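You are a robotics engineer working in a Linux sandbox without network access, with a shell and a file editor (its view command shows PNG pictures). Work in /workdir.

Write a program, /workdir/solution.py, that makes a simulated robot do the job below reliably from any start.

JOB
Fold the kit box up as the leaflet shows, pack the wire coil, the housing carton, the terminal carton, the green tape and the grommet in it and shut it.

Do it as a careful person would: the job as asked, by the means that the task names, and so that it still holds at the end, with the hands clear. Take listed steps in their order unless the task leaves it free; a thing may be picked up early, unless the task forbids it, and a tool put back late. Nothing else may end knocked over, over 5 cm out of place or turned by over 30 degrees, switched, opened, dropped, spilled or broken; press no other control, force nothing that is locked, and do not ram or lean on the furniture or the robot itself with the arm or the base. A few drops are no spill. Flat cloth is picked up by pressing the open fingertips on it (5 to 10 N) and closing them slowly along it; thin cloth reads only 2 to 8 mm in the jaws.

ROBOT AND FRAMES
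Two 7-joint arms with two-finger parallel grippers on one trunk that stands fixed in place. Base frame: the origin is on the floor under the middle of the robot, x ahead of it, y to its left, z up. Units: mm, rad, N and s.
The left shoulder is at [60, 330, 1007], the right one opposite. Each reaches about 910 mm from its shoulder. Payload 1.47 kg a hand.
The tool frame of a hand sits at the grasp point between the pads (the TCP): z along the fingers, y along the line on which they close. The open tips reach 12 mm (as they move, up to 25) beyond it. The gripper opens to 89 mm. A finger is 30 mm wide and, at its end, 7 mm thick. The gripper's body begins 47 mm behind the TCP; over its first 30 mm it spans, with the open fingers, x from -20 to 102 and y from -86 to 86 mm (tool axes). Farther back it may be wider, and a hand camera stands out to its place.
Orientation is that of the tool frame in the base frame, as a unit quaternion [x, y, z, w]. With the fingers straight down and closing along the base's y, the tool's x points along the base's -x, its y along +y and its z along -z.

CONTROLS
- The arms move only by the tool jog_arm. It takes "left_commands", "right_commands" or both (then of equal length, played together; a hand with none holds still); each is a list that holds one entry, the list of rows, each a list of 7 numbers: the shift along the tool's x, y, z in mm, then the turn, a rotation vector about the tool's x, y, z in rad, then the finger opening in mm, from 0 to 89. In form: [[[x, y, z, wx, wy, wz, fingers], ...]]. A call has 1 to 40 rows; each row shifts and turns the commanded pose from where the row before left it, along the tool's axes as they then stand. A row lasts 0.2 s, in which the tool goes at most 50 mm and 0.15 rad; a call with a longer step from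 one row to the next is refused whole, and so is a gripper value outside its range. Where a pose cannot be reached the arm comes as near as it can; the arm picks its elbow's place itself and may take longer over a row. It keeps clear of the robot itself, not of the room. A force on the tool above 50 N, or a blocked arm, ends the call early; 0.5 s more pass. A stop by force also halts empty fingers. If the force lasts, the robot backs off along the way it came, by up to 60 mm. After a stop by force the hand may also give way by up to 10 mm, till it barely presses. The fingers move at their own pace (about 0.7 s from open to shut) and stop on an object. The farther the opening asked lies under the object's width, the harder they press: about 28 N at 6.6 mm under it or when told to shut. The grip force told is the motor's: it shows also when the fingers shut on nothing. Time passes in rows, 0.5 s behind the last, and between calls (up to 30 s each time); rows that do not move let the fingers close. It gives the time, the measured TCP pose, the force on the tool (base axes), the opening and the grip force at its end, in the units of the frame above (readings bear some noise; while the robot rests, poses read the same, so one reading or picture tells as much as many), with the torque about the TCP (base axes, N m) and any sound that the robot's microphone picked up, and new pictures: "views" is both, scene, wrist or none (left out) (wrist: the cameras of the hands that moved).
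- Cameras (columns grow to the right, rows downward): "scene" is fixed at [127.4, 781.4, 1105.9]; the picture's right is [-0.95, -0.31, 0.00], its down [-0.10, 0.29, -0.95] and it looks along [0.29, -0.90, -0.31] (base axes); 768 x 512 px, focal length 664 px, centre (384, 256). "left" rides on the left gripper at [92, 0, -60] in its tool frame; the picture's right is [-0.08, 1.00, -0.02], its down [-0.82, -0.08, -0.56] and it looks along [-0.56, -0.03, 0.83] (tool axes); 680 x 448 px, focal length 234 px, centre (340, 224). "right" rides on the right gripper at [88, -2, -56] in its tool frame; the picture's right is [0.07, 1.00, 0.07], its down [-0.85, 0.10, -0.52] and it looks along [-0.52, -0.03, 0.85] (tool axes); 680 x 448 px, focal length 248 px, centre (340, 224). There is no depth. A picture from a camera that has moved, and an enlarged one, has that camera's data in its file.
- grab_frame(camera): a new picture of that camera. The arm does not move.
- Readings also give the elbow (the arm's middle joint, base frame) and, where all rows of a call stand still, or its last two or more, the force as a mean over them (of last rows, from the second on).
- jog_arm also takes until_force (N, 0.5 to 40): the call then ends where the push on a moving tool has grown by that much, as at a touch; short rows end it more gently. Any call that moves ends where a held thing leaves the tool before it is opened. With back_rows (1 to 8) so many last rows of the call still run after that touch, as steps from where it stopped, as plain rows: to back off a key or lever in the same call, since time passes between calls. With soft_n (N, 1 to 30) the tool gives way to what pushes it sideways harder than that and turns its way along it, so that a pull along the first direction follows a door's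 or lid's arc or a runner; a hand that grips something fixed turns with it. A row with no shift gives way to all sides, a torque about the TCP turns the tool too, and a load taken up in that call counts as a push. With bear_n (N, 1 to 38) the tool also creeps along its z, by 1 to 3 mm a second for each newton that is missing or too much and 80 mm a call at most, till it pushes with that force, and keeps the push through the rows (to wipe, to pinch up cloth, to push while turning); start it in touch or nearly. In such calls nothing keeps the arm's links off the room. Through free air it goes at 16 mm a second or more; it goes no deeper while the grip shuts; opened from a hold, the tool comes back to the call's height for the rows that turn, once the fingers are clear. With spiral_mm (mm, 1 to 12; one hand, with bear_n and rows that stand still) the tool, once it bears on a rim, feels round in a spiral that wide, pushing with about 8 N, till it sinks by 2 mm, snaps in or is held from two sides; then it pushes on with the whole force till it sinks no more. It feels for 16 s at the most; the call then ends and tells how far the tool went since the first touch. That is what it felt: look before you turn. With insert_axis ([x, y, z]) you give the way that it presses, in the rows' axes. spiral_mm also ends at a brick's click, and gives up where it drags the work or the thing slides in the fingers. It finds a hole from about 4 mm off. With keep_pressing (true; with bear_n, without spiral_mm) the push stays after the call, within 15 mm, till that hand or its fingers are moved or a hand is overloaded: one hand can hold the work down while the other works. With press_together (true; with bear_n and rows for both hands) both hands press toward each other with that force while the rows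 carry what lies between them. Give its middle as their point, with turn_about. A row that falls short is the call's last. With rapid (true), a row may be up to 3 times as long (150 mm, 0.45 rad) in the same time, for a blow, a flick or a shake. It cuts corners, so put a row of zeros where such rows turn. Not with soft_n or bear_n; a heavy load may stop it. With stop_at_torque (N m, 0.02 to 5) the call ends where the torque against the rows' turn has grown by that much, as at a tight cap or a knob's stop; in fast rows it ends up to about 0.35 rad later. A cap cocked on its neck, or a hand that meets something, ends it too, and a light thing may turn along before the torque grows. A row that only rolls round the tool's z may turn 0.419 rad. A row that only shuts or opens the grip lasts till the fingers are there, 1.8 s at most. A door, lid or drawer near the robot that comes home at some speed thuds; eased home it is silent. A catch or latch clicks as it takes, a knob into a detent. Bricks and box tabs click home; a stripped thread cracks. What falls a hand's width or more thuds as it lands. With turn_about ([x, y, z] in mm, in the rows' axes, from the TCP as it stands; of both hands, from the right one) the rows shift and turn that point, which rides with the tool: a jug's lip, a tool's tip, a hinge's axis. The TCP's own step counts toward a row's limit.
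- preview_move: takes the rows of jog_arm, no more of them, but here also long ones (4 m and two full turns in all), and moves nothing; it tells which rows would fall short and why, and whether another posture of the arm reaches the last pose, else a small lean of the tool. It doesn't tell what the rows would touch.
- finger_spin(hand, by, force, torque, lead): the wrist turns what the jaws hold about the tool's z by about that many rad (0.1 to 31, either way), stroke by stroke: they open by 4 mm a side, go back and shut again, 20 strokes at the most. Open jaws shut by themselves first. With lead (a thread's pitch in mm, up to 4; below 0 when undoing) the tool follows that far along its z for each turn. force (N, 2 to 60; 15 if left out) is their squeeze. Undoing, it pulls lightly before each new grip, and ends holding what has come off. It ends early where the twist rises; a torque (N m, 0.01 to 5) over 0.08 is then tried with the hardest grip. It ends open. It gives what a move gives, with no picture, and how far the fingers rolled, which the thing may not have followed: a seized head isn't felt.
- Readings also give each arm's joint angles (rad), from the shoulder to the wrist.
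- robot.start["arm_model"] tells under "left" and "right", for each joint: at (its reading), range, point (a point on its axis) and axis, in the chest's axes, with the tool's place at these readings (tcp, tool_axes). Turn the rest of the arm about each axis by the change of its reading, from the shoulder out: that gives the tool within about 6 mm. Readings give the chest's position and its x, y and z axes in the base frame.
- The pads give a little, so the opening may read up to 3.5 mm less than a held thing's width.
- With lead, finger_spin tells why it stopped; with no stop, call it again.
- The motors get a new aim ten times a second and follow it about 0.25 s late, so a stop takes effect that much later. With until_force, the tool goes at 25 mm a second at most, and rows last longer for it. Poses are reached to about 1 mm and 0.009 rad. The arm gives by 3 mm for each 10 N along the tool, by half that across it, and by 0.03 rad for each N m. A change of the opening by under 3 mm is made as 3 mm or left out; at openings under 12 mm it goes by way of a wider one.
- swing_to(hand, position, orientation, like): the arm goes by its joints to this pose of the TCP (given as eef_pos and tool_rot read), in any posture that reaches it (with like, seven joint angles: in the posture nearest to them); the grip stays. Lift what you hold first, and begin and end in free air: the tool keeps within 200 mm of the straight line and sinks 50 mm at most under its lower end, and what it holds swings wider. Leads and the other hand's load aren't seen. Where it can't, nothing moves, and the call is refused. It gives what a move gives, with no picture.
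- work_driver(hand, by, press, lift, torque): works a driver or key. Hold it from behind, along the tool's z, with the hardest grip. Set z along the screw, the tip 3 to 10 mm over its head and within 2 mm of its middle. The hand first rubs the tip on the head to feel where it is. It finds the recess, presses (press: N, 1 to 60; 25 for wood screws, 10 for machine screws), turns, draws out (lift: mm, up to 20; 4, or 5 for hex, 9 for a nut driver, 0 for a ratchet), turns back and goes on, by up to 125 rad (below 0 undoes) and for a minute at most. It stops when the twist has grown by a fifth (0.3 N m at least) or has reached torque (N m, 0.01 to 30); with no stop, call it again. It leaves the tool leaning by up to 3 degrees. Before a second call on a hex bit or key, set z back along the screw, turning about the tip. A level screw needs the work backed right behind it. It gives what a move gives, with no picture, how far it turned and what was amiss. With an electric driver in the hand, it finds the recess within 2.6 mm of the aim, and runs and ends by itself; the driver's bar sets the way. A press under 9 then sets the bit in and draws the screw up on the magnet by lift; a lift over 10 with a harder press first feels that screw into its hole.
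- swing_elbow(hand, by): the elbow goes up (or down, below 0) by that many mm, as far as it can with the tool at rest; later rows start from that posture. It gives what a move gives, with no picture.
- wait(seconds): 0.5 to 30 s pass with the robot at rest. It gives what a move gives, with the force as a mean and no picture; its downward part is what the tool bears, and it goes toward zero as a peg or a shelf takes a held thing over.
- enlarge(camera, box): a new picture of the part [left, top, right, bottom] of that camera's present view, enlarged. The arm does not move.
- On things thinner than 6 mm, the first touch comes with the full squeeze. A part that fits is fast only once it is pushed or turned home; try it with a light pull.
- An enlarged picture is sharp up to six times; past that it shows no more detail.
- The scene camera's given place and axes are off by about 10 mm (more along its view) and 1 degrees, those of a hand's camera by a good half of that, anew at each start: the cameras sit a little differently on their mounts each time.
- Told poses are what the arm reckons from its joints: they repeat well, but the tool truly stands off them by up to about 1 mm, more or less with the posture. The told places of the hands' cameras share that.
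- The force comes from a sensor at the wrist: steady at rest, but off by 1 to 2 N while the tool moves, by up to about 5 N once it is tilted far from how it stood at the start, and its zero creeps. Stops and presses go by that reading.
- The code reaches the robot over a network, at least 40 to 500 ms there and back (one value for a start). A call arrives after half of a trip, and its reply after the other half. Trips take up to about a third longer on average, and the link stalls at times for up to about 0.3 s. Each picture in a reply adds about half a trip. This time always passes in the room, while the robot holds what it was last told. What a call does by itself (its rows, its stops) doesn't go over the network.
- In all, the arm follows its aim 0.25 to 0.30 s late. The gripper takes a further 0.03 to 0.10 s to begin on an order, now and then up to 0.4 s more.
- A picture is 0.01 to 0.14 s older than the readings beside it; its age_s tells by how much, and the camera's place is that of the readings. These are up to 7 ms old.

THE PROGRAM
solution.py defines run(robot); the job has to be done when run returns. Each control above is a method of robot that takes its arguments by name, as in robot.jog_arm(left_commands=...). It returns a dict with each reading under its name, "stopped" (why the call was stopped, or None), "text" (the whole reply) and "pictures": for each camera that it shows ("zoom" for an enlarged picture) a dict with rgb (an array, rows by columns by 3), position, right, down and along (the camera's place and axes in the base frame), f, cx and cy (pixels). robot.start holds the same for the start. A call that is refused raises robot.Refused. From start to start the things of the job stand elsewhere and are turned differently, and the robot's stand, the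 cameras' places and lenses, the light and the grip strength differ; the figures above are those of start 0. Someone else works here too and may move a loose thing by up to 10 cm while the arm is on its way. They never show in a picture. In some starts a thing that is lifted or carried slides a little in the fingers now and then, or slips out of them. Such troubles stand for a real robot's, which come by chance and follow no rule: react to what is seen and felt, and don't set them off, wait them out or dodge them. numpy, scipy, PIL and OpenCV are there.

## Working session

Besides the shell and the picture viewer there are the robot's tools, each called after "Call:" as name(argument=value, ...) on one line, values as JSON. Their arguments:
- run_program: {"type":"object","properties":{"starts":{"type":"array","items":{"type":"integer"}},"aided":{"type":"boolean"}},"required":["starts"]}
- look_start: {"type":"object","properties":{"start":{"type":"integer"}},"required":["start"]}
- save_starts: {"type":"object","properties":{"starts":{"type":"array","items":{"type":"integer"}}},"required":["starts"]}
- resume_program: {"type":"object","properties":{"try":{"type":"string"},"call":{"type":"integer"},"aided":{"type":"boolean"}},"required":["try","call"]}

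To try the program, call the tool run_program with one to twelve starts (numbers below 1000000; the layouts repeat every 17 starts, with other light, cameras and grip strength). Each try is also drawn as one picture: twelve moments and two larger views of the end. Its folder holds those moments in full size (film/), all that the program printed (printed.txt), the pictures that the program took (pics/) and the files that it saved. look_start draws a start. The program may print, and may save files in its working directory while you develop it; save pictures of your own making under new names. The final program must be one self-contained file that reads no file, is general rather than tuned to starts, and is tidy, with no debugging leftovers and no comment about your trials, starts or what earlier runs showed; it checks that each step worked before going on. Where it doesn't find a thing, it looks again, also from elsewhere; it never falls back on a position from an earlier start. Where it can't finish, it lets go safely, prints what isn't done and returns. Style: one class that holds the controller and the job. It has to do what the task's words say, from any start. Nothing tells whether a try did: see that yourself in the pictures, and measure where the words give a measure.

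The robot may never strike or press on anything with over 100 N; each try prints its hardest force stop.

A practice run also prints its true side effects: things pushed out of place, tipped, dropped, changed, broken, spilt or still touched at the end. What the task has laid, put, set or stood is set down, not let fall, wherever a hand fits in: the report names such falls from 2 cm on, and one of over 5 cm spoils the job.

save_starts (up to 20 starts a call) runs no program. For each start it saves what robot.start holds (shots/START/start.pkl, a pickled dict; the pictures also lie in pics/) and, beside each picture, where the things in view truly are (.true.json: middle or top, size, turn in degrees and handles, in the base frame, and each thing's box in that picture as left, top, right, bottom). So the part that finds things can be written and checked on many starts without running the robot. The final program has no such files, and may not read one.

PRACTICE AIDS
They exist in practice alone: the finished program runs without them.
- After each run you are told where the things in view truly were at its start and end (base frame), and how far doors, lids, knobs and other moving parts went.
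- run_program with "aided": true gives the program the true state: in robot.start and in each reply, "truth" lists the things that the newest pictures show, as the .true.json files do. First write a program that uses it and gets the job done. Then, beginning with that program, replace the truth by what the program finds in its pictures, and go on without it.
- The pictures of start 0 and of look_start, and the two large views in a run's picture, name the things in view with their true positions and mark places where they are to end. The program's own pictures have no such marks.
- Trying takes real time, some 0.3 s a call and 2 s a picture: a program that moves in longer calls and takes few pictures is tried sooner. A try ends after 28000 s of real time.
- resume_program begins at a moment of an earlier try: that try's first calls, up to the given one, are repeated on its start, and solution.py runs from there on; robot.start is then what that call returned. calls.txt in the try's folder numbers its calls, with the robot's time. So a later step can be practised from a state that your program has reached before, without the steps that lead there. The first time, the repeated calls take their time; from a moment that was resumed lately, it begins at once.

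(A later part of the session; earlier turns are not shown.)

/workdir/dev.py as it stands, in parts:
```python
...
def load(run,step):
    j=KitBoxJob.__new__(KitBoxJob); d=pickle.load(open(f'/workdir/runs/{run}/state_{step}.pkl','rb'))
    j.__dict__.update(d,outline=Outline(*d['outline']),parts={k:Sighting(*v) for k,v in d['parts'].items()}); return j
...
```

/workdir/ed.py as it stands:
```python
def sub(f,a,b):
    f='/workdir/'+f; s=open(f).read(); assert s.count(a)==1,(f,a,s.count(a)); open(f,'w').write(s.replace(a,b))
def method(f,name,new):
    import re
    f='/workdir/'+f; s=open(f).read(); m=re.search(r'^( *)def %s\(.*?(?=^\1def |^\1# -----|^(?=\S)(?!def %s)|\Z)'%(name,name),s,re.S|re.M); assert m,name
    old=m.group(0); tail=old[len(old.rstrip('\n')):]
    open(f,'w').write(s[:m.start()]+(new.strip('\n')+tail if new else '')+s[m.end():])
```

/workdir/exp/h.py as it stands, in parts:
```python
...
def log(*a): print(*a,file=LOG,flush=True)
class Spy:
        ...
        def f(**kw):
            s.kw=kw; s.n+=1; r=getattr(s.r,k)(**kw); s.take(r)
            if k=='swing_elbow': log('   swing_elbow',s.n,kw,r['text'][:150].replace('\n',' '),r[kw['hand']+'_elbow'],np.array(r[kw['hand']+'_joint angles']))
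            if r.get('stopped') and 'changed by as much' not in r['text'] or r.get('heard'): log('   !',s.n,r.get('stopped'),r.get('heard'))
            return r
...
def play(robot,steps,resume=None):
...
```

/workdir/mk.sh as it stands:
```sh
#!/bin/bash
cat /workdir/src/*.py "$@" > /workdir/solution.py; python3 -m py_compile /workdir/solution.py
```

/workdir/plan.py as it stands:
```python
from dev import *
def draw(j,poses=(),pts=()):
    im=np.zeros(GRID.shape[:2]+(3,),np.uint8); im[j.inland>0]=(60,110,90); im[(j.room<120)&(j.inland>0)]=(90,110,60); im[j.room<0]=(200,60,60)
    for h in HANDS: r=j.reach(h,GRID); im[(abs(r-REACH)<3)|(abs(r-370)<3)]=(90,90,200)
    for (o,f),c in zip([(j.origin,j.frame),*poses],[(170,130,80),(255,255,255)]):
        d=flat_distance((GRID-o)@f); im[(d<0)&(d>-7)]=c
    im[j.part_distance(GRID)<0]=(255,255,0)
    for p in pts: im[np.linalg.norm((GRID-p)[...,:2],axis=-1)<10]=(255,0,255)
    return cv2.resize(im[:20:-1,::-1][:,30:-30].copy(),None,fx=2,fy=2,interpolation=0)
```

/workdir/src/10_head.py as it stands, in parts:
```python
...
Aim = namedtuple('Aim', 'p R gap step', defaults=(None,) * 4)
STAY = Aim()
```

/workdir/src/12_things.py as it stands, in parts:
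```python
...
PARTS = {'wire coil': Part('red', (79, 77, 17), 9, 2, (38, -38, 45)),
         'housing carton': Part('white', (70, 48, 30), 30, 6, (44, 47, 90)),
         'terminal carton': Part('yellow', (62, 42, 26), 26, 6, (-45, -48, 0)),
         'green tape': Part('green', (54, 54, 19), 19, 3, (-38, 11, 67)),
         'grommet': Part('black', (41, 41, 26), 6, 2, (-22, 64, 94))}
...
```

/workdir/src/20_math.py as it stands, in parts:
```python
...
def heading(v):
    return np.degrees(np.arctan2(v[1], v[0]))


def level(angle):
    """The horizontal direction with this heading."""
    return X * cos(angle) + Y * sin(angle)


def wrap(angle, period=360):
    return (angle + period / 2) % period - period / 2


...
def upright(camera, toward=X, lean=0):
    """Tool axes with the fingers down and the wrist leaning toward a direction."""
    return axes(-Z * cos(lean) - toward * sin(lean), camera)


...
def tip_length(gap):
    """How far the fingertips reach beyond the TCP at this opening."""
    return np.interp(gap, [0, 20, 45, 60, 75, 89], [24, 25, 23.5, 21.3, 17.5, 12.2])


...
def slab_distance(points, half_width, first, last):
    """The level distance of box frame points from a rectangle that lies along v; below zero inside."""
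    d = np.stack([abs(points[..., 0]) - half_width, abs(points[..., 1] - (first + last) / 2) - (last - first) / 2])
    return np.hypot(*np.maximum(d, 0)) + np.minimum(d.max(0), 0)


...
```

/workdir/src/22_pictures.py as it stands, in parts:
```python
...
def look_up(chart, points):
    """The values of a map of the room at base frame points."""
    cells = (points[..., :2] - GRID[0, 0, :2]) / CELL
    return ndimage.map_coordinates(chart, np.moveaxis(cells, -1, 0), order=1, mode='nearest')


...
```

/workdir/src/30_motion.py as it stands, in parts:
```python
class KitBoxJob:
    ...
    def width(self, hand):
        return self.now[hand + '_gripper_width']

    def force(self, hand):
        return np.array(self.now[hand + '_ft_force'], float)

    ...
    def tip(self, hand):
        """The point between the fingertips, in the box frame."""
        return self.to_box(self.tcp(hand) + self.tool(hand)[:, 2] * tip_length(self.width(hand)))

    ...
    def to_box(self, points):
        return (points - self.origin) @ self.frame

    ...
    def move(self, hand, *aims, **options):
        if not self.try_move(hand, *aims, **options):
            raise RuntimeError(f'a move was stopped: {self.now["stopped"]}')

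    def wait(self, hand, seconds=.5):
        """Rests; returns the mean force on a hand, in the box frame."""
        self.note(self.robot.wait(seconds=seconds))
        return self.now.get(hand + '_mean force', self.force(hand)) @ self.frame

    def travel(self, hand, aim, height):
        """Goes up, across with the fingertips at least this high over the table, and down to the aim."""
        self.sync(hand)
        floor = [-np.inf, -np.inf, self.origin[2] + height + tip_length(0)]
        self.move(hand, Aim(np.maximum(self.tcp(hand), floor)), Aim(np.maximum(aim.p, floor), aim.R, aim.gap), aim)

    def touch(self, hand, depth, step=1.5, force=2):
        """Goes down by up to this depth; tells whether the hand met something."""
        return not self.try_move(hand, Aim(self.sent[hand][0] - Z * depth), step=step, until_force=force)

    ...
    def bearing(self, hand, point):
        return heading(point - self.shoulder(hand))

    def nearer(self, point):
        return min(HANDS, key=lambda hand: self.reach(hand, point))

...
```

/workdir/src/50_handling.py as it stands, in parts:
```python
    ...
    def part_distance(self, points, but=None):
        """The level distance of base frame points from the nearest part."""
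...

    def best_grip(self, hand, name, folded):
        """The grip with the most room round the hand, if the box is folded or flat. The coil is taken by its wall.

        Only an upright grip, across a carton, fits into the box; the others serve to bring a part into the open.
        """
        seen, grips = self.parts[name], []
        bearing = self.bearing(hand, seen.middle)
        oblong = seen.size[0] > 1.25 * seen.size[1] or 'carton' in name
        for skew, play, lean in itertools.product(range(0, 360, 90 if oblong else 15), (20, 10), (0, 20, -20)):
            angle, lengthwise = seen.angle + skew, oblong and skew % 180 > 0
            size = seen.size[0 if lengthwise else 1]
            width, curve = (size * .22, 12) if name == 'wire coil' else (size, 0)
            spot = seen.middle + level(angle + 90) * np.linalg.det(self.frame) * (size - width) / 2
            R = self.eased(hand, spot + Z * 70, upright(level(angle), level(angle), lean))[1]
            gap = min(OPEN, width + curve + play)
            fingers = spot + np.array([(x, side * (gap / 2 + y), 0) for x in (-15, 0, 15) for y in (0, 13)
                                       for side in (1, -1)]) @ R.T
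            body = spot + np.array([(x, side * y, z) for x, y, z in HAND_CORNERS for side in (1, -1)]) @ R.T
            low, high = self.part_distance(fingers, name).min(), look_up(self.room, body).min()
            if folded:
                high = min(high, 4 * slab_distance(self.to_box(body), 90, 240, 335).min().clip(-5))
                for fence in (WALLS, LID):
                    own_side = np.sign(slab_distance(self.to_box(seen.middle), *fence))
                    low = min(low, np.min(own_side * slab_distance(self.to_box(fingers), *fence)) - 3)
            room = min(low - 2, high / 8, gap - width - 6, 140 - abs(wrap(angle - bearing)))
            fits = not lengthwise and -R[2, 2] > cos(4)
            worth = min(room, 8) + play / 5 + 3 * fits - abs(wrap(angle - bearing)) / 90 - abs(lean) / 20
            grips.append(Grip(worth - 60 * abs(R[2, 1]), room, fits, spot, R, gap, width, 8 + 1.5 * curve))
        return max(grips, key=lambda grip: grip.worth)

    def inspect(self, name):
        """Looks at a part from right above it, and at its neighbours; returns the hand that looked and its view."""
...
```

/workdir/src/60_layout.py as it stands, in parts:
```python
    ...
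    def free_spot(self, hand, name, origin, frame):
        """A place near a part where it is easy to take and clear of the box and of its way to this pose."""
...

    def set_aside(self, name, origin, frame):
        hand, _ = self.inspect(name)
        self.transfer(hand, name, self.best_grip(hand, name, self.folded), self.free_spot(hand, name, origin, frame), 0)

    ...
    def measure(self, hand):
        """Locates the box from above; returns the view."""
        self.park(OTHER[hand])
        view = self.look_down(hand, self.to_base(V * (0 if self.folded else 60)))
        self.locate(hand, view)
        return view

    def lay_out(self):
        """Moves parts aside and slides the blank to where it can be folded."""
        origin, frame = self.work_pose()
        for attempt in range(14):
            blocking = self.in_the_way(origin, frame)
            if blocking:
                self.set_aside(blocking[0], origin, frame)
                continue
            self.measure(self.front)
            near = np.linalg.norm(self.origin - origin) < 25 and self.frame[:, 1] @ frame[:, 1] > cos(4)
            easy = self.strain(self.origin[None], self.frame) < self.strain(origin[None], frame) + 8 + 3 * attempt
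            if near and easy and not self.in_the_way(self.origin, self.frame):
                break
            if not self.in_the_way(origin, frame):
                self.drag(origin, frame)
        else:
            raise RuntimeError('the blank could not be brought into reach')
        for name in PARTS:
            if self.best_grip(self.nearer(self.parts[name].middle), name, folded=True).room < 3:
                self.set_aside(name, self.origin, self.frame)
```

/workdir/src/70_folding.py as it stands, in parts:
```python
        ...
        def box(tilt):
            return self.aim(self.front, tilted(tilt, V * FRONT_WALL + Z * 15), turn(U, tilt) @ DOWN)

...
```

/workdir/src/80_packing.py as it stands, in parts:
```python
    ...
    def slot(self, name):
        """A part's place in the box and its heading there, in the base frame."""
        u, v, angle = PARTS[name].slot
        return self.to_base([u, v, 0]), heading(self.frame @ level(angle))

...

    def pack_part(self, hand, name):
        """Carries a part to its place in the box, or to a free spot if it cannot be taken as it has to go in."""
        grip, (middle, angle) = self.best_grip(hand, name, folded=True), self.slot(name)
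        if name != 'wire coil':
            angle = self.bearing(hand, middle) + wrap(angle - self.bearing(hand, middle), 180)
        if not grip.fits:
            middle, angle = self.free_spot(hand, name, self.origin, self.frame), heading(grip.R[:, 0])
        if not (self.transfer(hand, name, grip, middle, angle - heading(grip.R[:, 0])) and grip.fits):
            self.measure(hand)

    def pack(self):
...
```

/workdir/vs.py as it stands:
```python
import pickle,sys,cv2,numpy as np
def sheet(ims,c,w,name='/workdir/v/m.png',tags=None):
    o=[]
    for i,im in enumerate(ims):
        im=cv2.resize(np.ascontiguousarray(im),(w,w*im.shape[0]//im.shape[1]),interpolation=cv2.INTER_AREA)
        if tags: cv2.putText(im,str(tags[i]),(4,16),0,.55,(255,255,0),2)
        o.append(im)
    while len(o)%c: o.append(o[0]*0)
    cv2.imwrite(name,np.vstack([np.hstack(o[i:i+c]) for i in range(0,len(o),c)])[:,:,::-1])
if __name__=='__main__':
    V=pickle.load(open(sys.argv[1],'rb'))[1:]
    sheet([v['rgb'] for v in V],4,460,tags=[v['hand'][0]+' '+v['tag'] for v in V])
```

```bash
cd /workdir && cat > t30.py <<'E'
from plan import *
j=load('075_start1001','fold_lid')
n='terminal carton'
for m,a in (((474,-532),135),((520,-555),137)):
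    j.parts[n]=j.parts[n]._replace(middle=np.array([*m,j.origin[2]]),angle=a)
    g=j.best_grip('right',n,True); print(g.worth,g.room,g.fits,heading(g.R[:,0]),g.R[2,2],look_up(j.room,j.parts[n].middle[None]),j.bearing('right',j.parts[n].middle))
    s=j.free_spot('right',n,j.origin,j.frame); print(s)
cv2.imwrite('/tmp/a.png',draw(j,pts=[s])[...,::-1])
E
python3 t30.py; sed -n 1,174p src/22_pictures.py
```

```text
12.307086513390216 5.517915034190674 True -45.000000000000014 -1.0 [155.21] -26.025433127958763
[ 475. -535.  746.]
11.188004082562882 8.293517629328138 False 47.000000000000014 -1.0 [125.4] -26.079632569340756
[ 520. -555.  746.]


def outline_of(half, height):
    """The outline through these corners and their mirror images."""
    corners = np.array([(u, v, 0) for u, v in half])
    points, outward = [], []
    for a, b in zip(corners, corners[1:]):
        n = int(np.linalg.norm(b - a) / 5)
        points += [a + (b - a) * (i + .5) / n for i in range(n)]
        outward += [unit(np.cross(b - a, Z))] * n
    return Outline(*(np.vstack([rows, np.multiply(rows, [-1, 1, 1])]) for rows in (points, outward)), height)


BLANK, TRAY = outline_of(HALF_BLANK, CARD), outline_of(HALF_TRAY, RIM)


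def project(view, points):
    """Columns and rows of base frame points in a picture."""
    d = (points - view['eye']) @ view['axes']
    return view['centre'] + view['f'] * d[..., :2] / np.maximum(d[..., 2:], 1)


def unproject(view, pixels, z):
    """The points at this height that the pixels show."""
    rays = np.c_[(pixels - view['centre']) / view['f'], np.ones(len(pixels))] @ view['axes'].T
    return view['eye'] + rays * (z - view['eye'][2]) / np.minimum(rays[:, 2:], -1e-3)


def corrected(view, error):
    """The view under these errors of the camera's mount, its lens and the joints, in multiples of the usual."""
    sag = view['jacobian'] @ error[7:] * .0007
    by_arm, by_mount = Rotation.from_rotvec([sag[3:], error[3:6] * .01]).as_matrix()
    return dict(view, eye=view['eye'] + sag[:3] + view['axes'] @ error[:3] * 5, f=view['f'] * (1 + error[6] * .012),
                axes=by_arm @ view['axes'] @ by_mount)


def sample(image, pixels):
    """The values of an image at these pixels; NaN outside it."""
    flat = np.float32(pixels).reshape(-1, pixels.shape[-2], 2)
    values = cv2.remap(np.float32(image), flat, None, cv2.INTER_LINEAR, borderValue=(np.nan,) * 4)
    return values.reshape(pixels.shape[:-1] + image.shape[2:])


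def look_up(chart, points):
    """The values of a map of the room at base frame points."""
    cells = (points[..., :2] - GRID[0, 0, :2]) / CELL
    return ndimage.map_coordinates(chart, np.moveaxis(cells, -1, 0), order=1, mode='nearest')


def morph(mask, operation, size):
    kernel = cv2.getStructuringElement(cv2.MORPH_ELLIPSE, (int(size) | 1,) * 2)
    return cv2.morphologyEx(np.uint8(mask), operation, kernel) > 0


def depth_in(mask):
    """How far each cell of the map lies inside the mask; below zero outside it."""
    return (ndimage.distance_transform_edt(mask) - ndimage.distance_transform_edt(~mask)) * CELL


def near_edge(mask):
    """The straight line, x over y, that bounds a region of the map toward the robot."""
    columns = np.flatnonzero(mask.sum(0) > 20)
    x, y = GRID[mask.argmax(0)[columns], columns, :2].T
    lines = [np.polyfit(y[[i, k]], x[[i, k]], 1) for i, k in itertools.combinations(range(0, len(x), 6), 2)]
    return max(lines, key=lambda line: np.sum(abs(np.polyval(line, y) - x) < 6) - np.sum(np.polyval(line, y) > x + 15))


def unhidden(view):
    """The picture with NaN where the hands may be."""
    mask = np.zeros(view['rgb'].shape[:2], np.uint8)
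    for hand, (tcp, R, gap) in view['hands'].items():
        tip, blocks = tip_length(gap), [[(-25, 25), (-55, 55), (-70, -42)]]
        for side in (1, -1):
            blocks += [[(-20, 20), (side * (gap / 2 - 6), side * (gap / 2 + 19)), (tip - 50, tip + 7)],
                       [(-20, 20), (side * (gap / 2 - 10), side * 90), (-50, tip - 38)]]
        if hand != view['hand']:
            blocks += [[(-60, 115), (-55, 55), (-125, -45)], [(-70, 70), (-70, 70), (-300, -120)]]
        for block in blocks:
            corners = tcp + np.array(list(itertools.product(*block))) @ R.T
            corners = corners[(corners - view['eye']) @ view['axes'][:, 2] > 10]
            if len(corners) > 2:
                cv2.fillConvexPoly(mask, cv2.convexHull(np.int32(project(view, corners))), 1)
    return np.where(mask[..., None], np.float32('nan'), cv2.GaussianBlur(np.float32(view['rgb']), (0, 0), .7))


def search_outline(views, z, outline):
    """The rough place and turn at which an outline best matches brown-to-green edges."""
    slopes = np.zeros(GRID.shape[:2] + (2,), np.float32)
    for view in views:
        red, green, _ = np.moveaxis(sample(view['clear'], project(view, GRID + Z * (z + outline.height))), -1, 0)
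        slope = np.nan_to_num(np.dstack(np.gradient(ndimage.gaussian_filter(np.log((green + 20) / (red + 20)), 1.2))))
        slopes += slope / (np.linalg.norm(slope, axis=-1, keepdims=True) + .05)
    half = 80
    slopes, best = np.pad(slopes, ((half, half), (half, half), (0, 0))), (0, None, None)
    for yaw in range(-90, 270, 2):
        R, stencil = turn(Z, yaw)[:2], np.zeros((2 * half + 1, 2 * half + 1, 2), np.float32)
        stencil[tuple(np.int32(np.rint(R @ outline.points.T / CELL)) + half)] = outline.outward @ R.T
        _, score, _, (column, row) = cv2.minMaxLoc(cv2.matchTemplate(slopes, stencil, cv2.TM_CCORR))
        if score >= best[0]:
            best = score, GRID[row, column] + Z * z, yaw
    return best[1:]


def card_edges(view, points, normals, reach):
    """Where card gives way to table near each point: pixels, their normals, and which were found."""
    pixels = project(view, points)
    across = (project(view, points + np.cross(Z, normals)) - pixels)[:, ::-1] * [-1, 1]
    across /= np.linalg.norm(across, axis=1, keepdims=True) + 1e-9
    steps = np.arange(-reach - 4, reach + 4.1, .5)
    red, green, _ = np.moveaxis(sample(view['clear'], pixels[:, None] + across[:, None] * steps[:, None]), -1, 0)
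    redness = np.nan_to_num((red - green) / (np.mean(red + green, axis=1, keepdims=True) + 10))
    drop = -ndimage.gaussian_filter1d(redness, 2, axis=1, order=1)
    each, peak = np.arange(len(points)), 8 + drop[:, 8:-8].argmax(1)
    before, top, after = (drop[each, peak + k] for k in (-1, 0, 1))
    shift = (before - after) / (2 * (before - 2 * top + after) - 1e-9)
    found = (top > .008) & (abs(shift) < 1)
    return pixels + across * (steps[peak] + shift.clip(-1, 1) / 2)[:, None], across, found


def tints(view, table_points):
    """Redness, blueness and lightness of each pixel, as log ratios to the table top, or shaded card, round it."""
    def around(mask):
        sums = cv2.blur(cv2.blur(np.dstack([np.nan_to_num(tint) * mask, mask]), (61, 61)), (61, 61))
        return sums[..., :3] / (sums[..., 3:] + .02)

    red, green, blue = np.moveaxis(np.log(view['clear'] + 8), -1, 0)
    tint = np.dstack([red - green, blue - green, green])
    tint -= np.nanmedian(sample(tint, project(view, table_points)), 0)
    bare = (abs(tint) < [.1, .1, .5]).all(-1, keepdims=True)
    card = (abs(tint - [.42, -.25, -.7]) < [.17, .28, .8]).all(-1, keepdims=True)
    return tint - np.where(bare | [True, True, False], around(bare), around(bare | card))


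def colours(tint, card):
    """A mask for each colour of the job; card is the tint of the blank."""
    red, blue, light = np.moveaxis(tint, -1, 0)
    grey = red - blue < .6 * (card[0] - card[1])
    return {'table': (np.hypot(red, blue) < .07) & (abs(light + .15) < .4),
            'floor': (red < .05) & (blue < .2),
            'card': (abs(red - card[0]) < card[0] / 2) & (abs(blue - card[1] + .03) < .15) & (abs(light + .6) < 1.2),
            'red': red > .72,
            'white': (light > .22) & grey & (red > -.05),
            'yellow': (blue < card[1] - .16) & (red > .08) & (red < .65) & (light > -.35),
            'green': (red < -.14) & (blue < .03),
            'black': (light < -.5) & grey & (red > -.1) & (blue > -.08)}


def sightings(view, name, z):
    """The blobs of a view that look like this part lying on a table of this height."""
    part, masks = PARTS[name], view['colours']
    scale = view['f'] / (view['eye'][2] - z)
    carton = part.colour in ('white', 'yellow')
    mask = masks['white'] | masks['yellow'] if carton else masks[part.colour]
    mask = morph(morph(mask, cv2.MORPH_CLOSE, (20 if part.colour == 'red' else 5) * scale + 1), cv2.MORPH_OPEN, 3)
    for contour in cv2.findContours(np.uint8(mask), cv2.RETR_LIST, cv2.CHAIN_APPROX_NONE)[0]:
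        hull = cv2.convexHull(contour)
        rim = np.float32(unproject(view, hull[:, 0], z + part.widest)[:, :2])
        middle, size, angle = cv2.minAreaRect(rim)
        if size[0] < size[1]:
            size, angle = size[::-1], angle + 90
        middle = np.array([*middle, z])
        slant = np.linalg.norm((middle - view['eye'])[:2]) / (view['eye'][2] - z)
        if not (.7 * part.size[1] < size[0] < 1.2 * part.size[0] + 30 * slant and size[1] > .7 * part.size[2]):
            continue
        inside = cv2.fillConvexPoly(np.zeros(mask.shape, np.uint8), hull, 1) > 0
        ring = morph(inside, cv2.MORPH_DILATE, 8 + 16 * scale) & ~morph(inside, cv2.MORPH_DILATE, 4 + 6 * scale)
        alone = (masks['table'] | masks['card'])[ring].mean()
        cut_off = np.isnan(np.pad(view['clear'][1:-1, 1:-1, 0], 1, constant_values=np.nan)[ring]).any()
        if cut_off or alone < .5 or mask[inside].mean() < .35:
            continue
        if carton and (masks['yellow'][inside].mean() > .02) != (part.colour == 'yellow'):
            continue
        odd = abs(np.log(np.divide(size, part.size[:2]))).sum()
        yield Sighting(slant + 2 * (1 - alone) + 2 * odd, middle, size, angle)
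```

View /tmp/a.png

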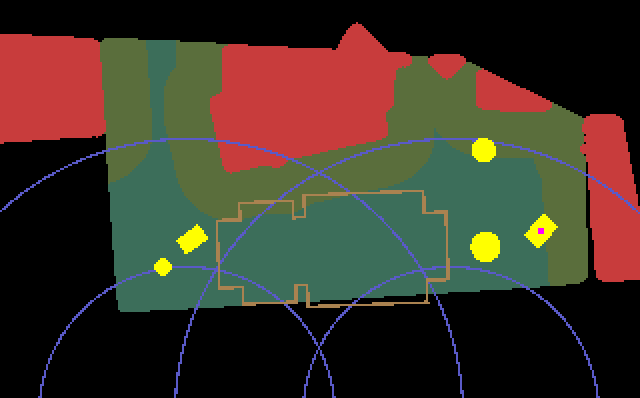

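```bash
cd /workdir && nproc && cat > t31.py <<'E'
from dev import *
from multiprocessing import Pool
runs=[f.split('/')[-2] for f in sorted(glob.glob('runs/0[67][0-9]_start*/state_fold_lid.pkl')) if f[5:8] in('069','071','075','067','066','065')]
def one(run):
    rng=np.random.default_rng(1); out=[]
    for k in range(7):
        j=load(run,'fold_lid')
        for n in PARTS:
            s=j.parts[n]
            if k:
                for _ in range(50):
                    m=s.middle+level(rng.uniform(0,360))*rng.uniform(30,100)
                    b=j.to_box(m)
                    if look_up(j.inland,m[None])>s.size[0]/2+5 and look_up(j.room,m[None])>s.size[0]/2+15 and j.part_distance(m[None],n)>s.size[0]/2+5 and slab_distance(b,95,-100,335)>s.size[0]/2+5: break
                else: m=s.middle
                j.parts[n]=s._replace(middle=m,angle=rng.uniform(0,360))
            hist=[]
            for t in range(8):
                s=j.parts[n]; h=j.nearer(s.middle)
                rec=[]
                def transfer(hand,name,grip,middle,angle):
                    rec.append((grip,middle,angle)); j.parts[name]=s._replace(middle=middle,angle=s.angle+angle); return True
                j.transfer=transfer; j.measure=lambda h:None
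                try: j.pack_part(h,n,t)
                except TypeError: j.pack_part(h,n)
                g,m,a=rec[0]; hist.append((s.middle[:2].round().tolist(),round(float(g.room),1),bool(g.fits),round(a)))
                if g.fits: break
            out.append((run,k,n,hist))
    return out
if __name__=='__main__':
    R=sum(Pool(4).map(one,runs),[]); pickle.dump(R,open('/tmp/R.pkl','wb'))
    print(len(runs),len(R)); print('moves',np.bincount([len(r[3]) for r in R])); print('unmoved',np.bincount([len(r[3]) for r in R if not r[1]]))
    print('min room',np.histogram([min(x[1] for x in r[3]) for r in R],[-99,-3,0,2,4,99])[0])
    for r in [r for r in R if len(r[3])>3][:14]: print(r[:3],r[3][:3],len(r[3]))
E
time python3 t31.py
```

```text
2
38 1330
moves [   0 1152  161    0    0    0    0    0   17]
unmoved [  0 177  13]
min room [   1    6   21   32 1270]
('065_start56', 3, 'housing carton') [([722.0, 238.0], 3.1, False, 0), ([715.0, 270.0], 7.1, False, 0), ([715.0, 270.0], 7.1, False, 0)] 8
('065_start64', 6, 'terminal carton') [([678.0, 517.0], 9.3, False, 0), ([680.0, 515.0], 9.1, False, 0), ([680.0, 515.0], 9.1, False, 0)] 8
('069_start53', 5, 'terminal carton') [([490.0, -623.0], 8.2, False, 0), ([490.0, -625.0], 8.0, False, 0), ([490.0, -625.0], 8.0, False, 0)] 8
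('069_start61', 3, 'terminal carton') [([707.0, 429.0], 7.2, False, 0), ([725.0, 440.0], 4.5, False, 0), ([725.0, 440.0], 4.5, False, 0)] 8
('069_start66', 3, 'terminal carton') [([434.0, -554.0], 7.3, False, 0), ([440.0, -555.0], 7.2, False, 0), ([440.0, -555.0], 7.2, False, 0)] 8
('069_start66', 5, 'housing carton') [([575.0, 330.0], 7.5, False, 0), ([575.0, 330.0], 7.4, False, 0), ([575.0, 330.0], 7.4, False, 0)] 8
('069_start70', 1, 'housing carton') [([774.0, 234.0], 3.9, False, 0), ([725.0, 250.0], 9.6, False, 0), ([725.0, 250.0], 9.6, False, 0)] 8
('069_start70', 4, 'housing carton') [([780.0, 179.0], -1.5, False, 0), ([725.0, 245.0], 7.2, False, 0), ([725.0, 245.0], 7.2, False, 0)] 8
('069_start70', 5, 'terminal carton') [([492.0, -624.0], 7.8, False, 0), ([490.0, -625.0], 7.6, False, 0), ([490.0, -625.0], 7.6, False, 0)] 8
('071_start73', 3, 'housing carton') [([720.0, 238.0], 5.2, False, 0), ([705.0, 270.0], 6.7, False, 0), ([705.0, 270.0], 6.7, False, 0)] 8
('071_start76', 2, 'housing carton') [([652.0, 407.0], 6.7, False, 0), ([700.0, 415.0], 7.6, False, 0), ([700.0, 415.0], 7.6, False, 0)] 8
('071_start77', 6, 'housing carton') [([489.0, 283.0], 8.9, False, 0), ([490.0, 310.0], 9.4, False, 0), ([490.0, 310.0], 9.4, False, 0)] 8
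('071_start90', 3, 'housing carton') [([722.0, 239.0], 3.1, False, 0), ([705.0, 270.0], 7.1, False, 0), ([705.0, 270.0], 7.1, False, 0)] 8
('071_start96', 3, 'terminal carton') [([538.0, -423.0], 7.1, False, 0), ([540.0, -425.0], 6.6, False, 0), ([540.0, -425.0], 6.6, False, 0)] 8
real	0m29.150s
user	0m54.688s
sys	0m1.643s
```

```bash
cd /workdir && cat > /tmp/e.py <<'E'
from ed import *
f='src/50_handling.py'
sub(f,'''    def best_grip(self, hand, name, folded):
        """The grip with the most room round the hand, if the box is folded or flat. The coil is taken by its wall.
''','''    def grips(self, hand, name, seen, folded=True):
        """The ways to take a part that lies as seen, beside the folded or flat box. The coil is taken by its wall.
''')
sub(f,'''        seen, grips = self.parts[name], []
        bearing = self.bearing(hand, seen.middle)
''','''        grips, bearing = [], self.bearing(hand, seen.middle)
''')
sub(f,'''        return max(grips, key=lambda grip: grip.worth)
''','''        return grips

    def best_grip(self, hand, name, seen):
        return max(self.grips(hand, name, seen), key=lambda grip: grip.worth + 5 * (grip.fits and grip.room > 4))
''')
f='src/60_layout.py'
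method(f,'set_aside','''    def set_aside(self, hand, name, origin, frame):
        """Carries a part to a free spot, turned so that the hand has room there now and when it is packed."""
        seen, spot, options = self.parts[name], self.free_spot(hand, name, origin, frame), []
        grips = self.grips(hand, name, seen, self.folded)
        for angle in range(-90, 91, 30):
            moved = seen._replace(middle=spot, angle=seen.angle + angle)
            later = self.best_grip(self.nearer(spot), name, moved)
            merit = later.worth + 5 * later.fits - abs(angle) / 40
            options += [(merit + 2 * grip.worth + 2 * min(there.room, 6), grip, angle)
                        for grip, there in zip(grips, self.grips(hand, name, moved, self.folded))]
        _, grip, angle = max(options, key=lambda option: option[0])
        self.transfer(hand, name, grip, spot, angle)
''')
sub(f,"self.set_aside(blocking[0], origin, frame)","self.set_aside(self.inspect(blocking[0])[0], blocking[0], origin, frame)")
sub(f,'''            if self.best_grip(self.nearer(self.parts[name].middle), name, folded=True).room < 3:
                self.set_aside(name, self.origin, self.frame)''','''            if self.best_grip(self.nearer(self.parts[name].middle), name, self.parts[name]).room < 3:
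                self.set_aside(self.inspect(name)[0], name, self.origin, self.frame)''')
f='src/80_packing.py'
method(f,'pack_part','''    def pack_part(self, hand, name):
        """Carries a part to its place in the box, or to a free spot if it cannot be taken as it has to go in."""
        grip, (middle, angle) = self.best_grip(hand, name, self.parts[name]), self.slot(name)
        if name != 'wire coil':
            angle = self.bearing(hand, middle) + wrap(angle - self.bearing(hand, middle), 180)
        if not grip.fits:
            self.set_aside(hand, name, self.origin, self.frame)
        if not (grip.fits and self.transfer(hand, name, grip, middle, angle - heading(grip.R[:, 0]))):
            self.measure(hand)
''')
E
python3 /tmp/e.py 2>&1 || PYTHONPATH=/workdir python3 /tmp/e.py; time python3 t31.py
```

```text
38 1330
moves [   0 1156  174]
unmoved [  0 177  13]
min room [   1    7   18   26 1278]
real	1m2.633s
user	1m59.187s
sys	0m0.905s
```

```bash
cd /workdir && cat > solution.py <<'E'
def run(robot):
    s = robot.start
    print(s['text'].split('time_s')[0][:300], s['left_gripper_width'], s['left_grip_force'], s['left_eef_pos'], s['left_ft_force'])
    r = robot.grab_frame(camera='left')
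    print([t for t in r.get('truth', []) if t['name'] == 'grommet'])
    robot.enlarge(camera='left', box=[170, 224, 510, 448])
E
```

```text
(no output)
```

Call:
resume_program(try="073_start1000", call=270, aided=true)

```text
start 1000: the program ran to its end; ended at 617 s after 2 calls; force stops 0; side effects: grommet was let fall 4 cm into its place; picture: runs/076_start1000/film.png
truly, at the start (base frame, mm): kit box middle [519.0, -129.0, 737.0], turned 11.0 degrees; wire coil middle [743.0, -302.0, 744.0]; kit box inside top [518.0, -128.0, 739.0], turned 11.0 degrees; housing carton middle [486.0, 390.0, 751.0], turned -69.0 degrees; terminal carton middle [545.0, -482.0, 749.0], turned -146.0 degrees; green tape middle [391.0, -397.0, 746.0], turned 91.0 degrees; grommet middle [602.0, 238.0, 749.0], turned 69.0 degrees; kit box lid middle [472.0, 105.0, 737.0], turned to 0.0 degrees (shut 90.0, open 0.0); kit box right lid wing middle [576.0, 130.0, 737.0], turned to 0.0 degrees (shut 90.0, open 0.0); kit box back wall middle [495.0, -9.0, 737.0], turned to -0.0 degrees (shut 90.0, open 0.0); kit box lid flap middle [450.0, 216.0, 737.0], turned to 0.0 degrees (shut 90.0, open 0.0); kit box left lid wing middle [366.0, 88.0, 737.0], turned to 0.0 degrees (shut 90.0, open 0.0); kit box right back ear middle [610.0, 13.0, 737.0], turned to 0.0 degrees (shut 90.0, open 0.0); kit box left back ear middle [380.0, -33.0, 737.0], turned to 0.0 degrees (shut 90.0, open 0.0); kit box left front ear middle [428.0, -272.0, 737.0], turned to -0.0 degrees (shut 90.0, open 0.0); kit box left side middle [404.0, -152.0, 737.0], turned to 0.0 degrees (shut 90.0, open 0.0)
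truly, at the end (base frame, mm): kit box middle [495.0, -115.0, 737.0], turned 4.0 degrees; wire coil middle [532.0, -150.0, 747.0]; kit box inside top [494.0, -114.0, 739.0], turned 4.0 degrees; housing carton middle [535.0, -64.0, 754.0], turned -86.0 degrees; terminal carton middle [453.0, -165.0, 752.0], turned -176.0 degrees; green tape middle [456.0, -107.0, 749.0], turned 164.0 degrees; grommet middle [466.0, -52.0, 752.0], turned -26.0 degrees; kit box left back ear middle [426.0, -25.0, 763.0], turned to 87.6 degrees (shut 90.0, open 0.0); kit box back wall middle [487.0, 6.0, 741.0], turned to 9.2 degrees (shut 90.0, open 0.0); kit box right back ear middle [551.0, -16.0, 763.0], turned to 86.2 degrees (shut 90.0, open 0.0); kit box left side middle [403.0, -121.0, 763.0], turned to 90.0 degrees (shut 90.0, open 0.0); kit box right side middle [586.0, -110.0, 763.0], turned to 90.0 degrees (shut 90.0, open 0.0); kit box wall top middle [500.0, -209.0, 788.0], turned to 90.7 degrees (shut 90.0, open 0.0); kit box inner wall middle [500.0, -205.0, 763.0], turned to 88.5 degrees (shut 90.0, open 0.0); kit box front wall middle [501.0, -212.0, 763.0], turned to 89.4 degrees (shut 90.0, open 0.0); kit box lid middle [480.0, 122.0, 758.0], turned to -1.3 degrees (shut 90.0, open 0.0)
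truly, parts that move: kit box lid turns from 90 (shut) to 0 (open) degrees: 0 at the start, -1.9 to 10.8 on the way, -1.3 at the end; kit box right lid wing turns from 90 (shut) to 0 (open) degrees: 0 at the start, -0.1 to 148 on the way, 88.1 at the end; kit box back wall turns from 90 (shut) to 0 (open) degrees: -0 at the start, -0.1 to 9.2 on the way, 9.2 at the end; kit box lid flap turns from 90 (shut) to 0 (open) degrees: 0 at the start, -30.2 to 132 on the way, 77.9 at the end; kit box left lid wing turns from 90 (shut) to 0 (open) degrees: 0 at the start, 0 to 148.6 on the way, 88.5 at the end; kit box right back ear turns from 90 (shut) to 0 (open) degrees: 0 at the start, -38.6 to 153.2 on the way, 86.2 at the end; kit box left back ear turns from 90 (shut) to 0 (open) degrees: 0 at the start, -42.8 to 155.7 on the way, 87.6 at the end; kit box left front ear turns from 90 (shut) to 0 (open) degrees: -0 at the start, -42.8 to 153.4 on the way, 89.6 at the end
 34.8 4.9 [467.6, -52.1, 827.4] [-1.0, -0.9, 1.4]
[{'name': 'grommet', 'centre': [466.0, -52.0, 752.0], 'size': [39.0, 39.0, 26.0], 'yaw': -26.0, 'tilt': 0, 'foot_top_z': [739.0, 765.0]}]
```

```bash
cd /workdir && ls runs/076_start1000/pics | tail -6; cat runs/076_start1000/calls.txt | tail -3; grep -h -B3 -A6 "left the tool" runs/0{65,66,67,69,71}_start*/log.txt | grep -B3 -A4 "set_down" | cut -c1-140 | head -90
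```

```text
316_left.json
316_left.png
317_zoom.json
317_zoom.png
270 616.4 s jog_arm
271 616.6 s grab_frame
272 617.0 s enlarge
204 t470   inspect housing carton [711. 312.] [75. 52.] d0.3 err [-0.6 -1.4]   
208 t481   take housing carton [ 0.   0.  28.5] room12 w51.8 l (262.2 408.9 5.2) F(0.4 -0.0 0.3) w50.8/16  
   ! 209 stopped in row 22 (left hand): the held thing left the tool; the commanded pose is now the measured one thud
211 t489   set_down  False dz62.5 l (44.3 47.3 70.3) F(0.3 -0.0 0.9) w44.4/0 BW 9 
213 t492   transfer housing carton False [711. 312.] [75. 52.] d0.3 err [107.4 231.6]  l (43.9 47.6 135.6) F(0.3 -0.3 -0.2) w52.4/0  
216 t495   fit_outline  1.00  
225 t507   seek housing carton  
228 t510   inspect housing carton [604.  80.] [75. 52.] d0.4 err [-0.4 -0.3]   
--
344 t722   inspect terminal carton [ 432. -414.] [64. 44.] d0.3 err [0.7 0.3]   
348 t728   take terminal carton [ 0.   0.  29.6] room14 w44.0 r (-80.9 -476.5 5.1) F(-0.8 0.8 0.3) w41.6/14  
   ! 349 stopped in row 10 (right hand): the held thing left the tool; the commanded pose is now the measured one None
351 t734   set_down  False dz61.8 r (-44.8 -47.8 70.1) F(-0.8 0.4 0.3) w36.4/0  
353 t736   transfer terminal carton False [ 432. -414.] [64. 44.] d0.3 err [ -12.3 -134.7]  r (-44.4 -48.2 136.7) F(-0.6 0.5 0.4) w44.4/0  
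356 t740   fit_outline  0.92  
362 t747   inspect terminal carton [ 444. -279.] [64. 44.] d0.3 err [-0.1 -0.1]   
366 t754   take terminal carton [ 0.   0.  29.6] room14 w43.8 r (-68.8 -341.6 5.7) F(-0.7 0.2 0.3) w41.6/14  
382 t779   set_down  False dz26.9 r (-58.2 -48.2 35.5) F(-0.8 0.6 -0.7) w41.6/14  
--
455 t904   fit_outline  0.92  
458 t908   inspect terminal carton [ 444. -277.] [64. 44.] d0.3 err [-0.1  1.1]   
462 t915   take terminal carton [ 0.   0.  29.6] room14 w43.6 r (-67.7 -339.2 6.6) F(-0.8 0.2 0.7) w41.6/13  
   ! 463 stopped in row 8 (right hand): the held thing left the tool; the commanded pose is now the measured one None
465 t919   set_down  False dz62.4 r (-44.7 -47.9 70.7) F(-1.0 0.5 0.8) w36.4/0  
467 t922   transfer terminal carton False [ 444. -277.] [64. 44.] d0.3 err [ -5.1 -56.9]  r (-45.2 -48.3 135.2) F(-0.6 0.4 0.2) w44.4/0  
470 t925   fit_outline  0.92  
476 t932   inspect terminal carton [ 449. -220.] [64. 44.] d0.3 err [-0.4  0.4]   
480 t939   take terminal carton [ 0.   0.  29.6] room14 w43.9 r (-62.4 -281.7 5.4) F(-0.9 0.5 0.5) w41.6/14  
496 t964   set_down  False dz24.6 r (-57.6 -48.8 33.2) F(-1.0 0.7 -0.5) w41.6/13  
--
115 t297     catch_edge r (1.2 -218.6 0.4) F(-0.1 -7.0 3.1) w49.7/0  
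116 t305     raise_front r (0.2 -73.2 69.7) F(-0.1 -0.2 2.7) w0.0/18 FW 77 in 10 top 75 
117 t306     raise_front r (0.3 -71.3 66.2) F(-0.1 -0.3 3.2) w0.0/18 lfe 89 rfe 88 top 77 
--
228 t554   inspect green tape [ -24. -370.] [58. 58.] d0.4 err [-1.  -0.3] z10   box 1.7 -0.4 -0.0
231 t560   take green tape [ 0.   0.  24.7] room14 w57.5 r (-25.3 -368.9 2.8) F(0.3 0.4 0.0) w56.4/19  
   ! 232 stopped in row 6 (right hand): the held thing left the tool; the commanded pose is now the measured one None
234 t566   set_down  False dz61.8 r (-38.0 10.7 66.9) F(-0.1 0.1 -0.3) w52.8/0  
236 t570   transfer green tape False [ -24. -370.] [58. 58.] d0.4 err [ 0.1 -1.1] z10  r (-38.7 10.9 133.5) F(0.1 0.1 0.1) w60.8/0  
239 t573   fit_outline  1.00  
242 t578   inspect green tape [ -25. -369.] [58. 57.] d0.4 err [-0.9  0. ] z10   
246 t585   take green tape [ 0.   0.  24.7] room14 w57.4 r (-25.0 -369.8 3.4) F(-0.1 0.2 -0.2) w54.4/17  
250 t595   set_down  True dz0.9 r (-39.2 11.8 6.3) F(-0.1 -0.1 0.1) w54.4/16  
--
83 t186     fold_side r (-70.7 -25.8 24.2) F(-5.7 0.4 9.8) w0.0/22 lbe -29 lfe -29 
84 t195   wait  -5.68 0.56 9.79 r (-70.6 -25.8 24.2) F(-5.5 0.6 9.7) w0.0/22  
85 t197     fold_side r (-126.9 -2.3 42.0) F(-0.0 -0.1 0.4) w0.0/21 lbe -13 lfe -13 LS 87 
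```

```bash
cd /workdir && cat > t32.py <<'E'
import glob,re,numpy as np,collections
D=collections.defaultdict(list)
for f in sorted(glob.glob('runs/0[5-7]*_start*/log.txt')):
    L=open(f).read().split('\n'); cur=None
    for l in L:
        m=re.search(r'^\d+ t\d+   take ([a-z ]+) \[.*\(([-\d. ]+)\) F\(.*\) w([\d.]+)/(\d+)',l)
        if m: cur=(m[1],float(m[2].split()[2]),float(m[3]),float(m[4]))
        m=re.search(r'^\d+ t\d+   set_down  (\w+) dz([-\d.]+).* w([\d.]+)/(\d+)',l)
        if m and cur: D[cur[0]].append((f[5:-8],*cur[1:],m[1],float(m[2]),float(m[3]),float(m[4]))); cur=None
for k,v in D.items():
    print(k,len(v),'force',np.percentile([x[3] for x in v],[0,10,50,90,100]),'lost',sum(x[7]<6 for x in v))
    for x in v:
        if x[7]<6 or abs(x[2]-x[6])>.6: print('    ',x)
E
python3 t32.py
```

```text
housing carton 103 force [ 8.  12.  16.  20.8 26. ] lost 2
     ('065_start56', 5.2, 50.8, 16.0, 'False', 62.5, 44.4, 0.0)
     ('068_start56', 5.8, 50.8, 16.0, 'False', 62.0, 43.6, 0.0)
grommet 95 force [ 9.  12.  14.  20.6 25. ] lost 2
     ('063_start46', 8.4, 37.9, 21.0, 'False', 61.9, 30.8, 0.0)
     ('071_start96', 2.8, 38.1, 15.0, 'False', 62.1, 34.9, 4.0)
     ('072_start96', 2.1, 38.1, 14.0, 'True', 5.9, 37.2, 13.0)
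wire coil 69 force [11. 12. 16. 18. 24.] lost 0
terminal carton 85 force [11. 12. 15. 18. 25.] lost 3
     ('065_start56', 5.1, 41.6, 14.0, 'False', 61.8, 36.4, 0.0)
     ('065_start56', 6.6, 41.6, 13.0, 'False', 62.4, 36.4, 0.0)
     ('068_start56', 5.9, 41.6, 14.0, 'False', 61.8, 36.0, 0.0)
green tape 77 force [16. 17. 18. 19. 21.] lost 1
     ('057_start38', 3.1, 53.6, 18.0, 'True', 6.8, 52.8, 17.0)
     ('071_start75', 2.8, 56.4, 19.0, 'False', 61.8, 52.8, 0.0)
```

```bash
cd /workdir && for r in 063_start46 071_start96 072_start96; do echo $r; grep -A7 "take grommet" runs/$r/log.txt | grep -v fit_outline | cut -c1-150; done
```

```text
063_start46
271 t594   take grommet [-6.2  5.3 29.6] room8 w38.1 l (280.6 185.8 8.4) F(0.4 0.3 3.1) w37.9/21  
   ! 272 stopped in row 5 (left hand): the held thing left the tool; the commanded pose is now the measured one None
273 t596   set_down  False dz61.9 l (202.7 222.8 68.7) F(0.6 -0.2 0.0) w30.8/0  
275 t598   transfer grommet False [761.  51.] [39. 38.] d0.3 err [5.4 2.9]  l (202.8 222.3 134.0) F(0.2 0.1 0.4) w38.8/0  
281 t606   inspect grommet [757.  48.] [39. 39.] d0.3 err [ 0.9 -0.1]   
285 t613   take grommet [-7.4  3.5 29.6] room8 w38.7 l (275.8 183.6 7.5) F(0.3 -0.2 0.6) w38.4/21  
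289 t622   set_down  True dz0.4 l (202.9 221.8 7.5) F(0.5 -0.4 0.8) w38.4/21  
291 t625   transfer grommet True [685.  90.] [39. 39.] d0.3 err [1. 1.]  l (200.2 222.2 72.4) F(0.4 -0.3 0.0) w46.3/0  
294 t628   inspect grommet [686.  90.] [39. 38.] d0.3 err [1.8 0.6]   
297 t634   take grommet [ 0.   0.  25.9] room12 w38.1 l (203.3 222.0 2.0) F(0.5 -0.1 0.5) w38.8/11  
301 t644   set_down  True dz0.0 l (-22.1 63.5 4.9) F(0.8 -0.3 0.4) w38.8/11  
303 t646   transfer grommet True [455. -60.] [39. 38.] d0.3 err [ 0.2 -0.3]  l (-21.8 64.5 70.4) F(0.5 -0.3 0.3) w47.2/0  
307 t655   inspect grommet [456. -61.] [36. 35.] d0.7 err [ 0.6 -1.2]   
307 t655   pack_part grommet 1.2 [-21.6  64.5  15.7]  
307 t655 == pack  
071_start96
38 t88   take grommet [ 0.   0.  25.9] room12 w38.2 l (-143.7 360.9 2.2) F(0.1 1.0 -0.2) w38.1/13  
42 t98   set_down  True dz0.1 l (-26.1 471.4 2.1) F(0.0 0.5 0.3) w38.1/12  
44 t101   transfer grommet True [-27. 471.] [38. 38.] d0.7 err [1.  0.2] z12  l (-25.5 471.0 67.8) F(-0.1 0.4 -0.2) w46.1/0  
   ! short 54 the right arm fell short by 7 mm 
54 t124   drag   box 10.3 -9.4 1.1
61 t137   inspect wire coil [ 276. -412.] [85. 81.] d0.3 err [-0.4  0.7] z7   
--
260 t663   take grommet [ 0.  0. 26.] room14 w37.3 l (75.9 449.6 2.8) F(0.7 -0.6 0.2) w38.1/15  
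262 t669   set_down  False dz62.1 l (-23.8 63.9 66.8) F(1.2 -0.2 -0.1) w34.9/4  
264 t672   transfer grommet False [ 76. 449.] [38. 37.] d0.4 err [104.4 386.5] z15  l (-24.3 63.8 132.2) F(0.6 -0.3 0.0) w43.2/0  
273 t686   seek grommet  
277 t693   inspect grommet [-29.  61.] [36. 35.] d0.9 err [-0.9 -1.4] z15   
280 t702   take grommet [ 0.   0.  26.1] room3 w35.2 r (-28.9 62.5 5.0) F(-0.1 -0.2 -0.1) w37.6/20  
284 t711   set_down  True dz1.2 r (-22.2 63.9 6.1) F(-0.2 -0.0 -0.3) w37.2/17  
286 t714   transfer grommet True [-22.  64.] [36. 35.] d0.9 err [ 0.2 -0.3] z15  r (-22.0 63.9 71.7) F(0.0 -0.1 -0.2) w45.6/0  
290 t723   inspect grommet [-23.  64.] [35. 35.] d0.9 err [-0.6 -0.3] z15   
290 t723 == pack  
296 t739     press r (-2.6 -100.4 51.5) F(-0.4 -2.0 15.4) w0.0/22  
072_start96
260 t661   take grommet [ 0.  0. 26.] room14 w37.3 l (76.8 449.3 2.1) F(0.6 -0.2 -0.1) w38.1/14  
263 t671   set_down  True dz5.9 l (-21.0 64.7 10.7) F(0.5 -0.2 0.6) w37.2/13  
265 t674   transfer grommet True [-22.  64.] [38. 37.] d0.4 err [-0.7 -1.1] z15  l (-21.7 64.8 75.8) F(0.0 -0.3 -0.1) w44.9/0  
268 t679   inspect grommet [-22.  65.] [36. 36.] d0.8 err [-0.3 -0.1] z15   
268 t679 == pack  
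```

```bash
cd /workdir && cat > exp/g.py <<'E'
def gtest(j):
    n='grommet'
    for height,gap in ((2,None),(2,0),(7,0),(10,0),(13,0),(16,0),(20,0)):
        h,_=j.inspect(n); s=j.parts[n]; R=upright(level(j.bearing(h,s.middle)))
        tcp=s.middle+Z*(height+tip_length(35))
        j.travel(h,Aim(tcp+Z*30,R,58),80); j.move(h,Aim(tcp),step=10)
        j.move(h,Aim(gap=s.size[1]-7.5 if gap is None else gap),STAY)
        o=[(round(j.tip(h)[2],1),j.width(h),j.now[h+'_grip_force'],j.force(h)[2])]
        j.move(h,Aim(tcp+Z*14),step=7); o.append((j.width(h),j.now[h+'_grip_force']))
        for t in (2,5):
            j.wait(h,t); o.append((j.width(h),j.now[h+'_grip_force']))
        j.robot.enlarge(camera=h,box=[220,224,460,400]); j.robot.grab_frame(camera=h)
        t=j.robot.T[n]; print(height,gap,np.array(sum(map(list,o),[])),'foot',t['foot_top_z'][0]-round(j.origin[2]),t['tilt'])
        j.touch(h,14,force=3); j.move(h,Aim(gap=58),STAY); j.move(h,Aim(j.tcp(h)+Z*60))
def run(robot):
    play(robot,[gtest],resume='/workdir/runs/075_start1000/state_survey.pkl')
E
./mk.sh exp/h.py exp/g.py
```

```text
(no output)
```

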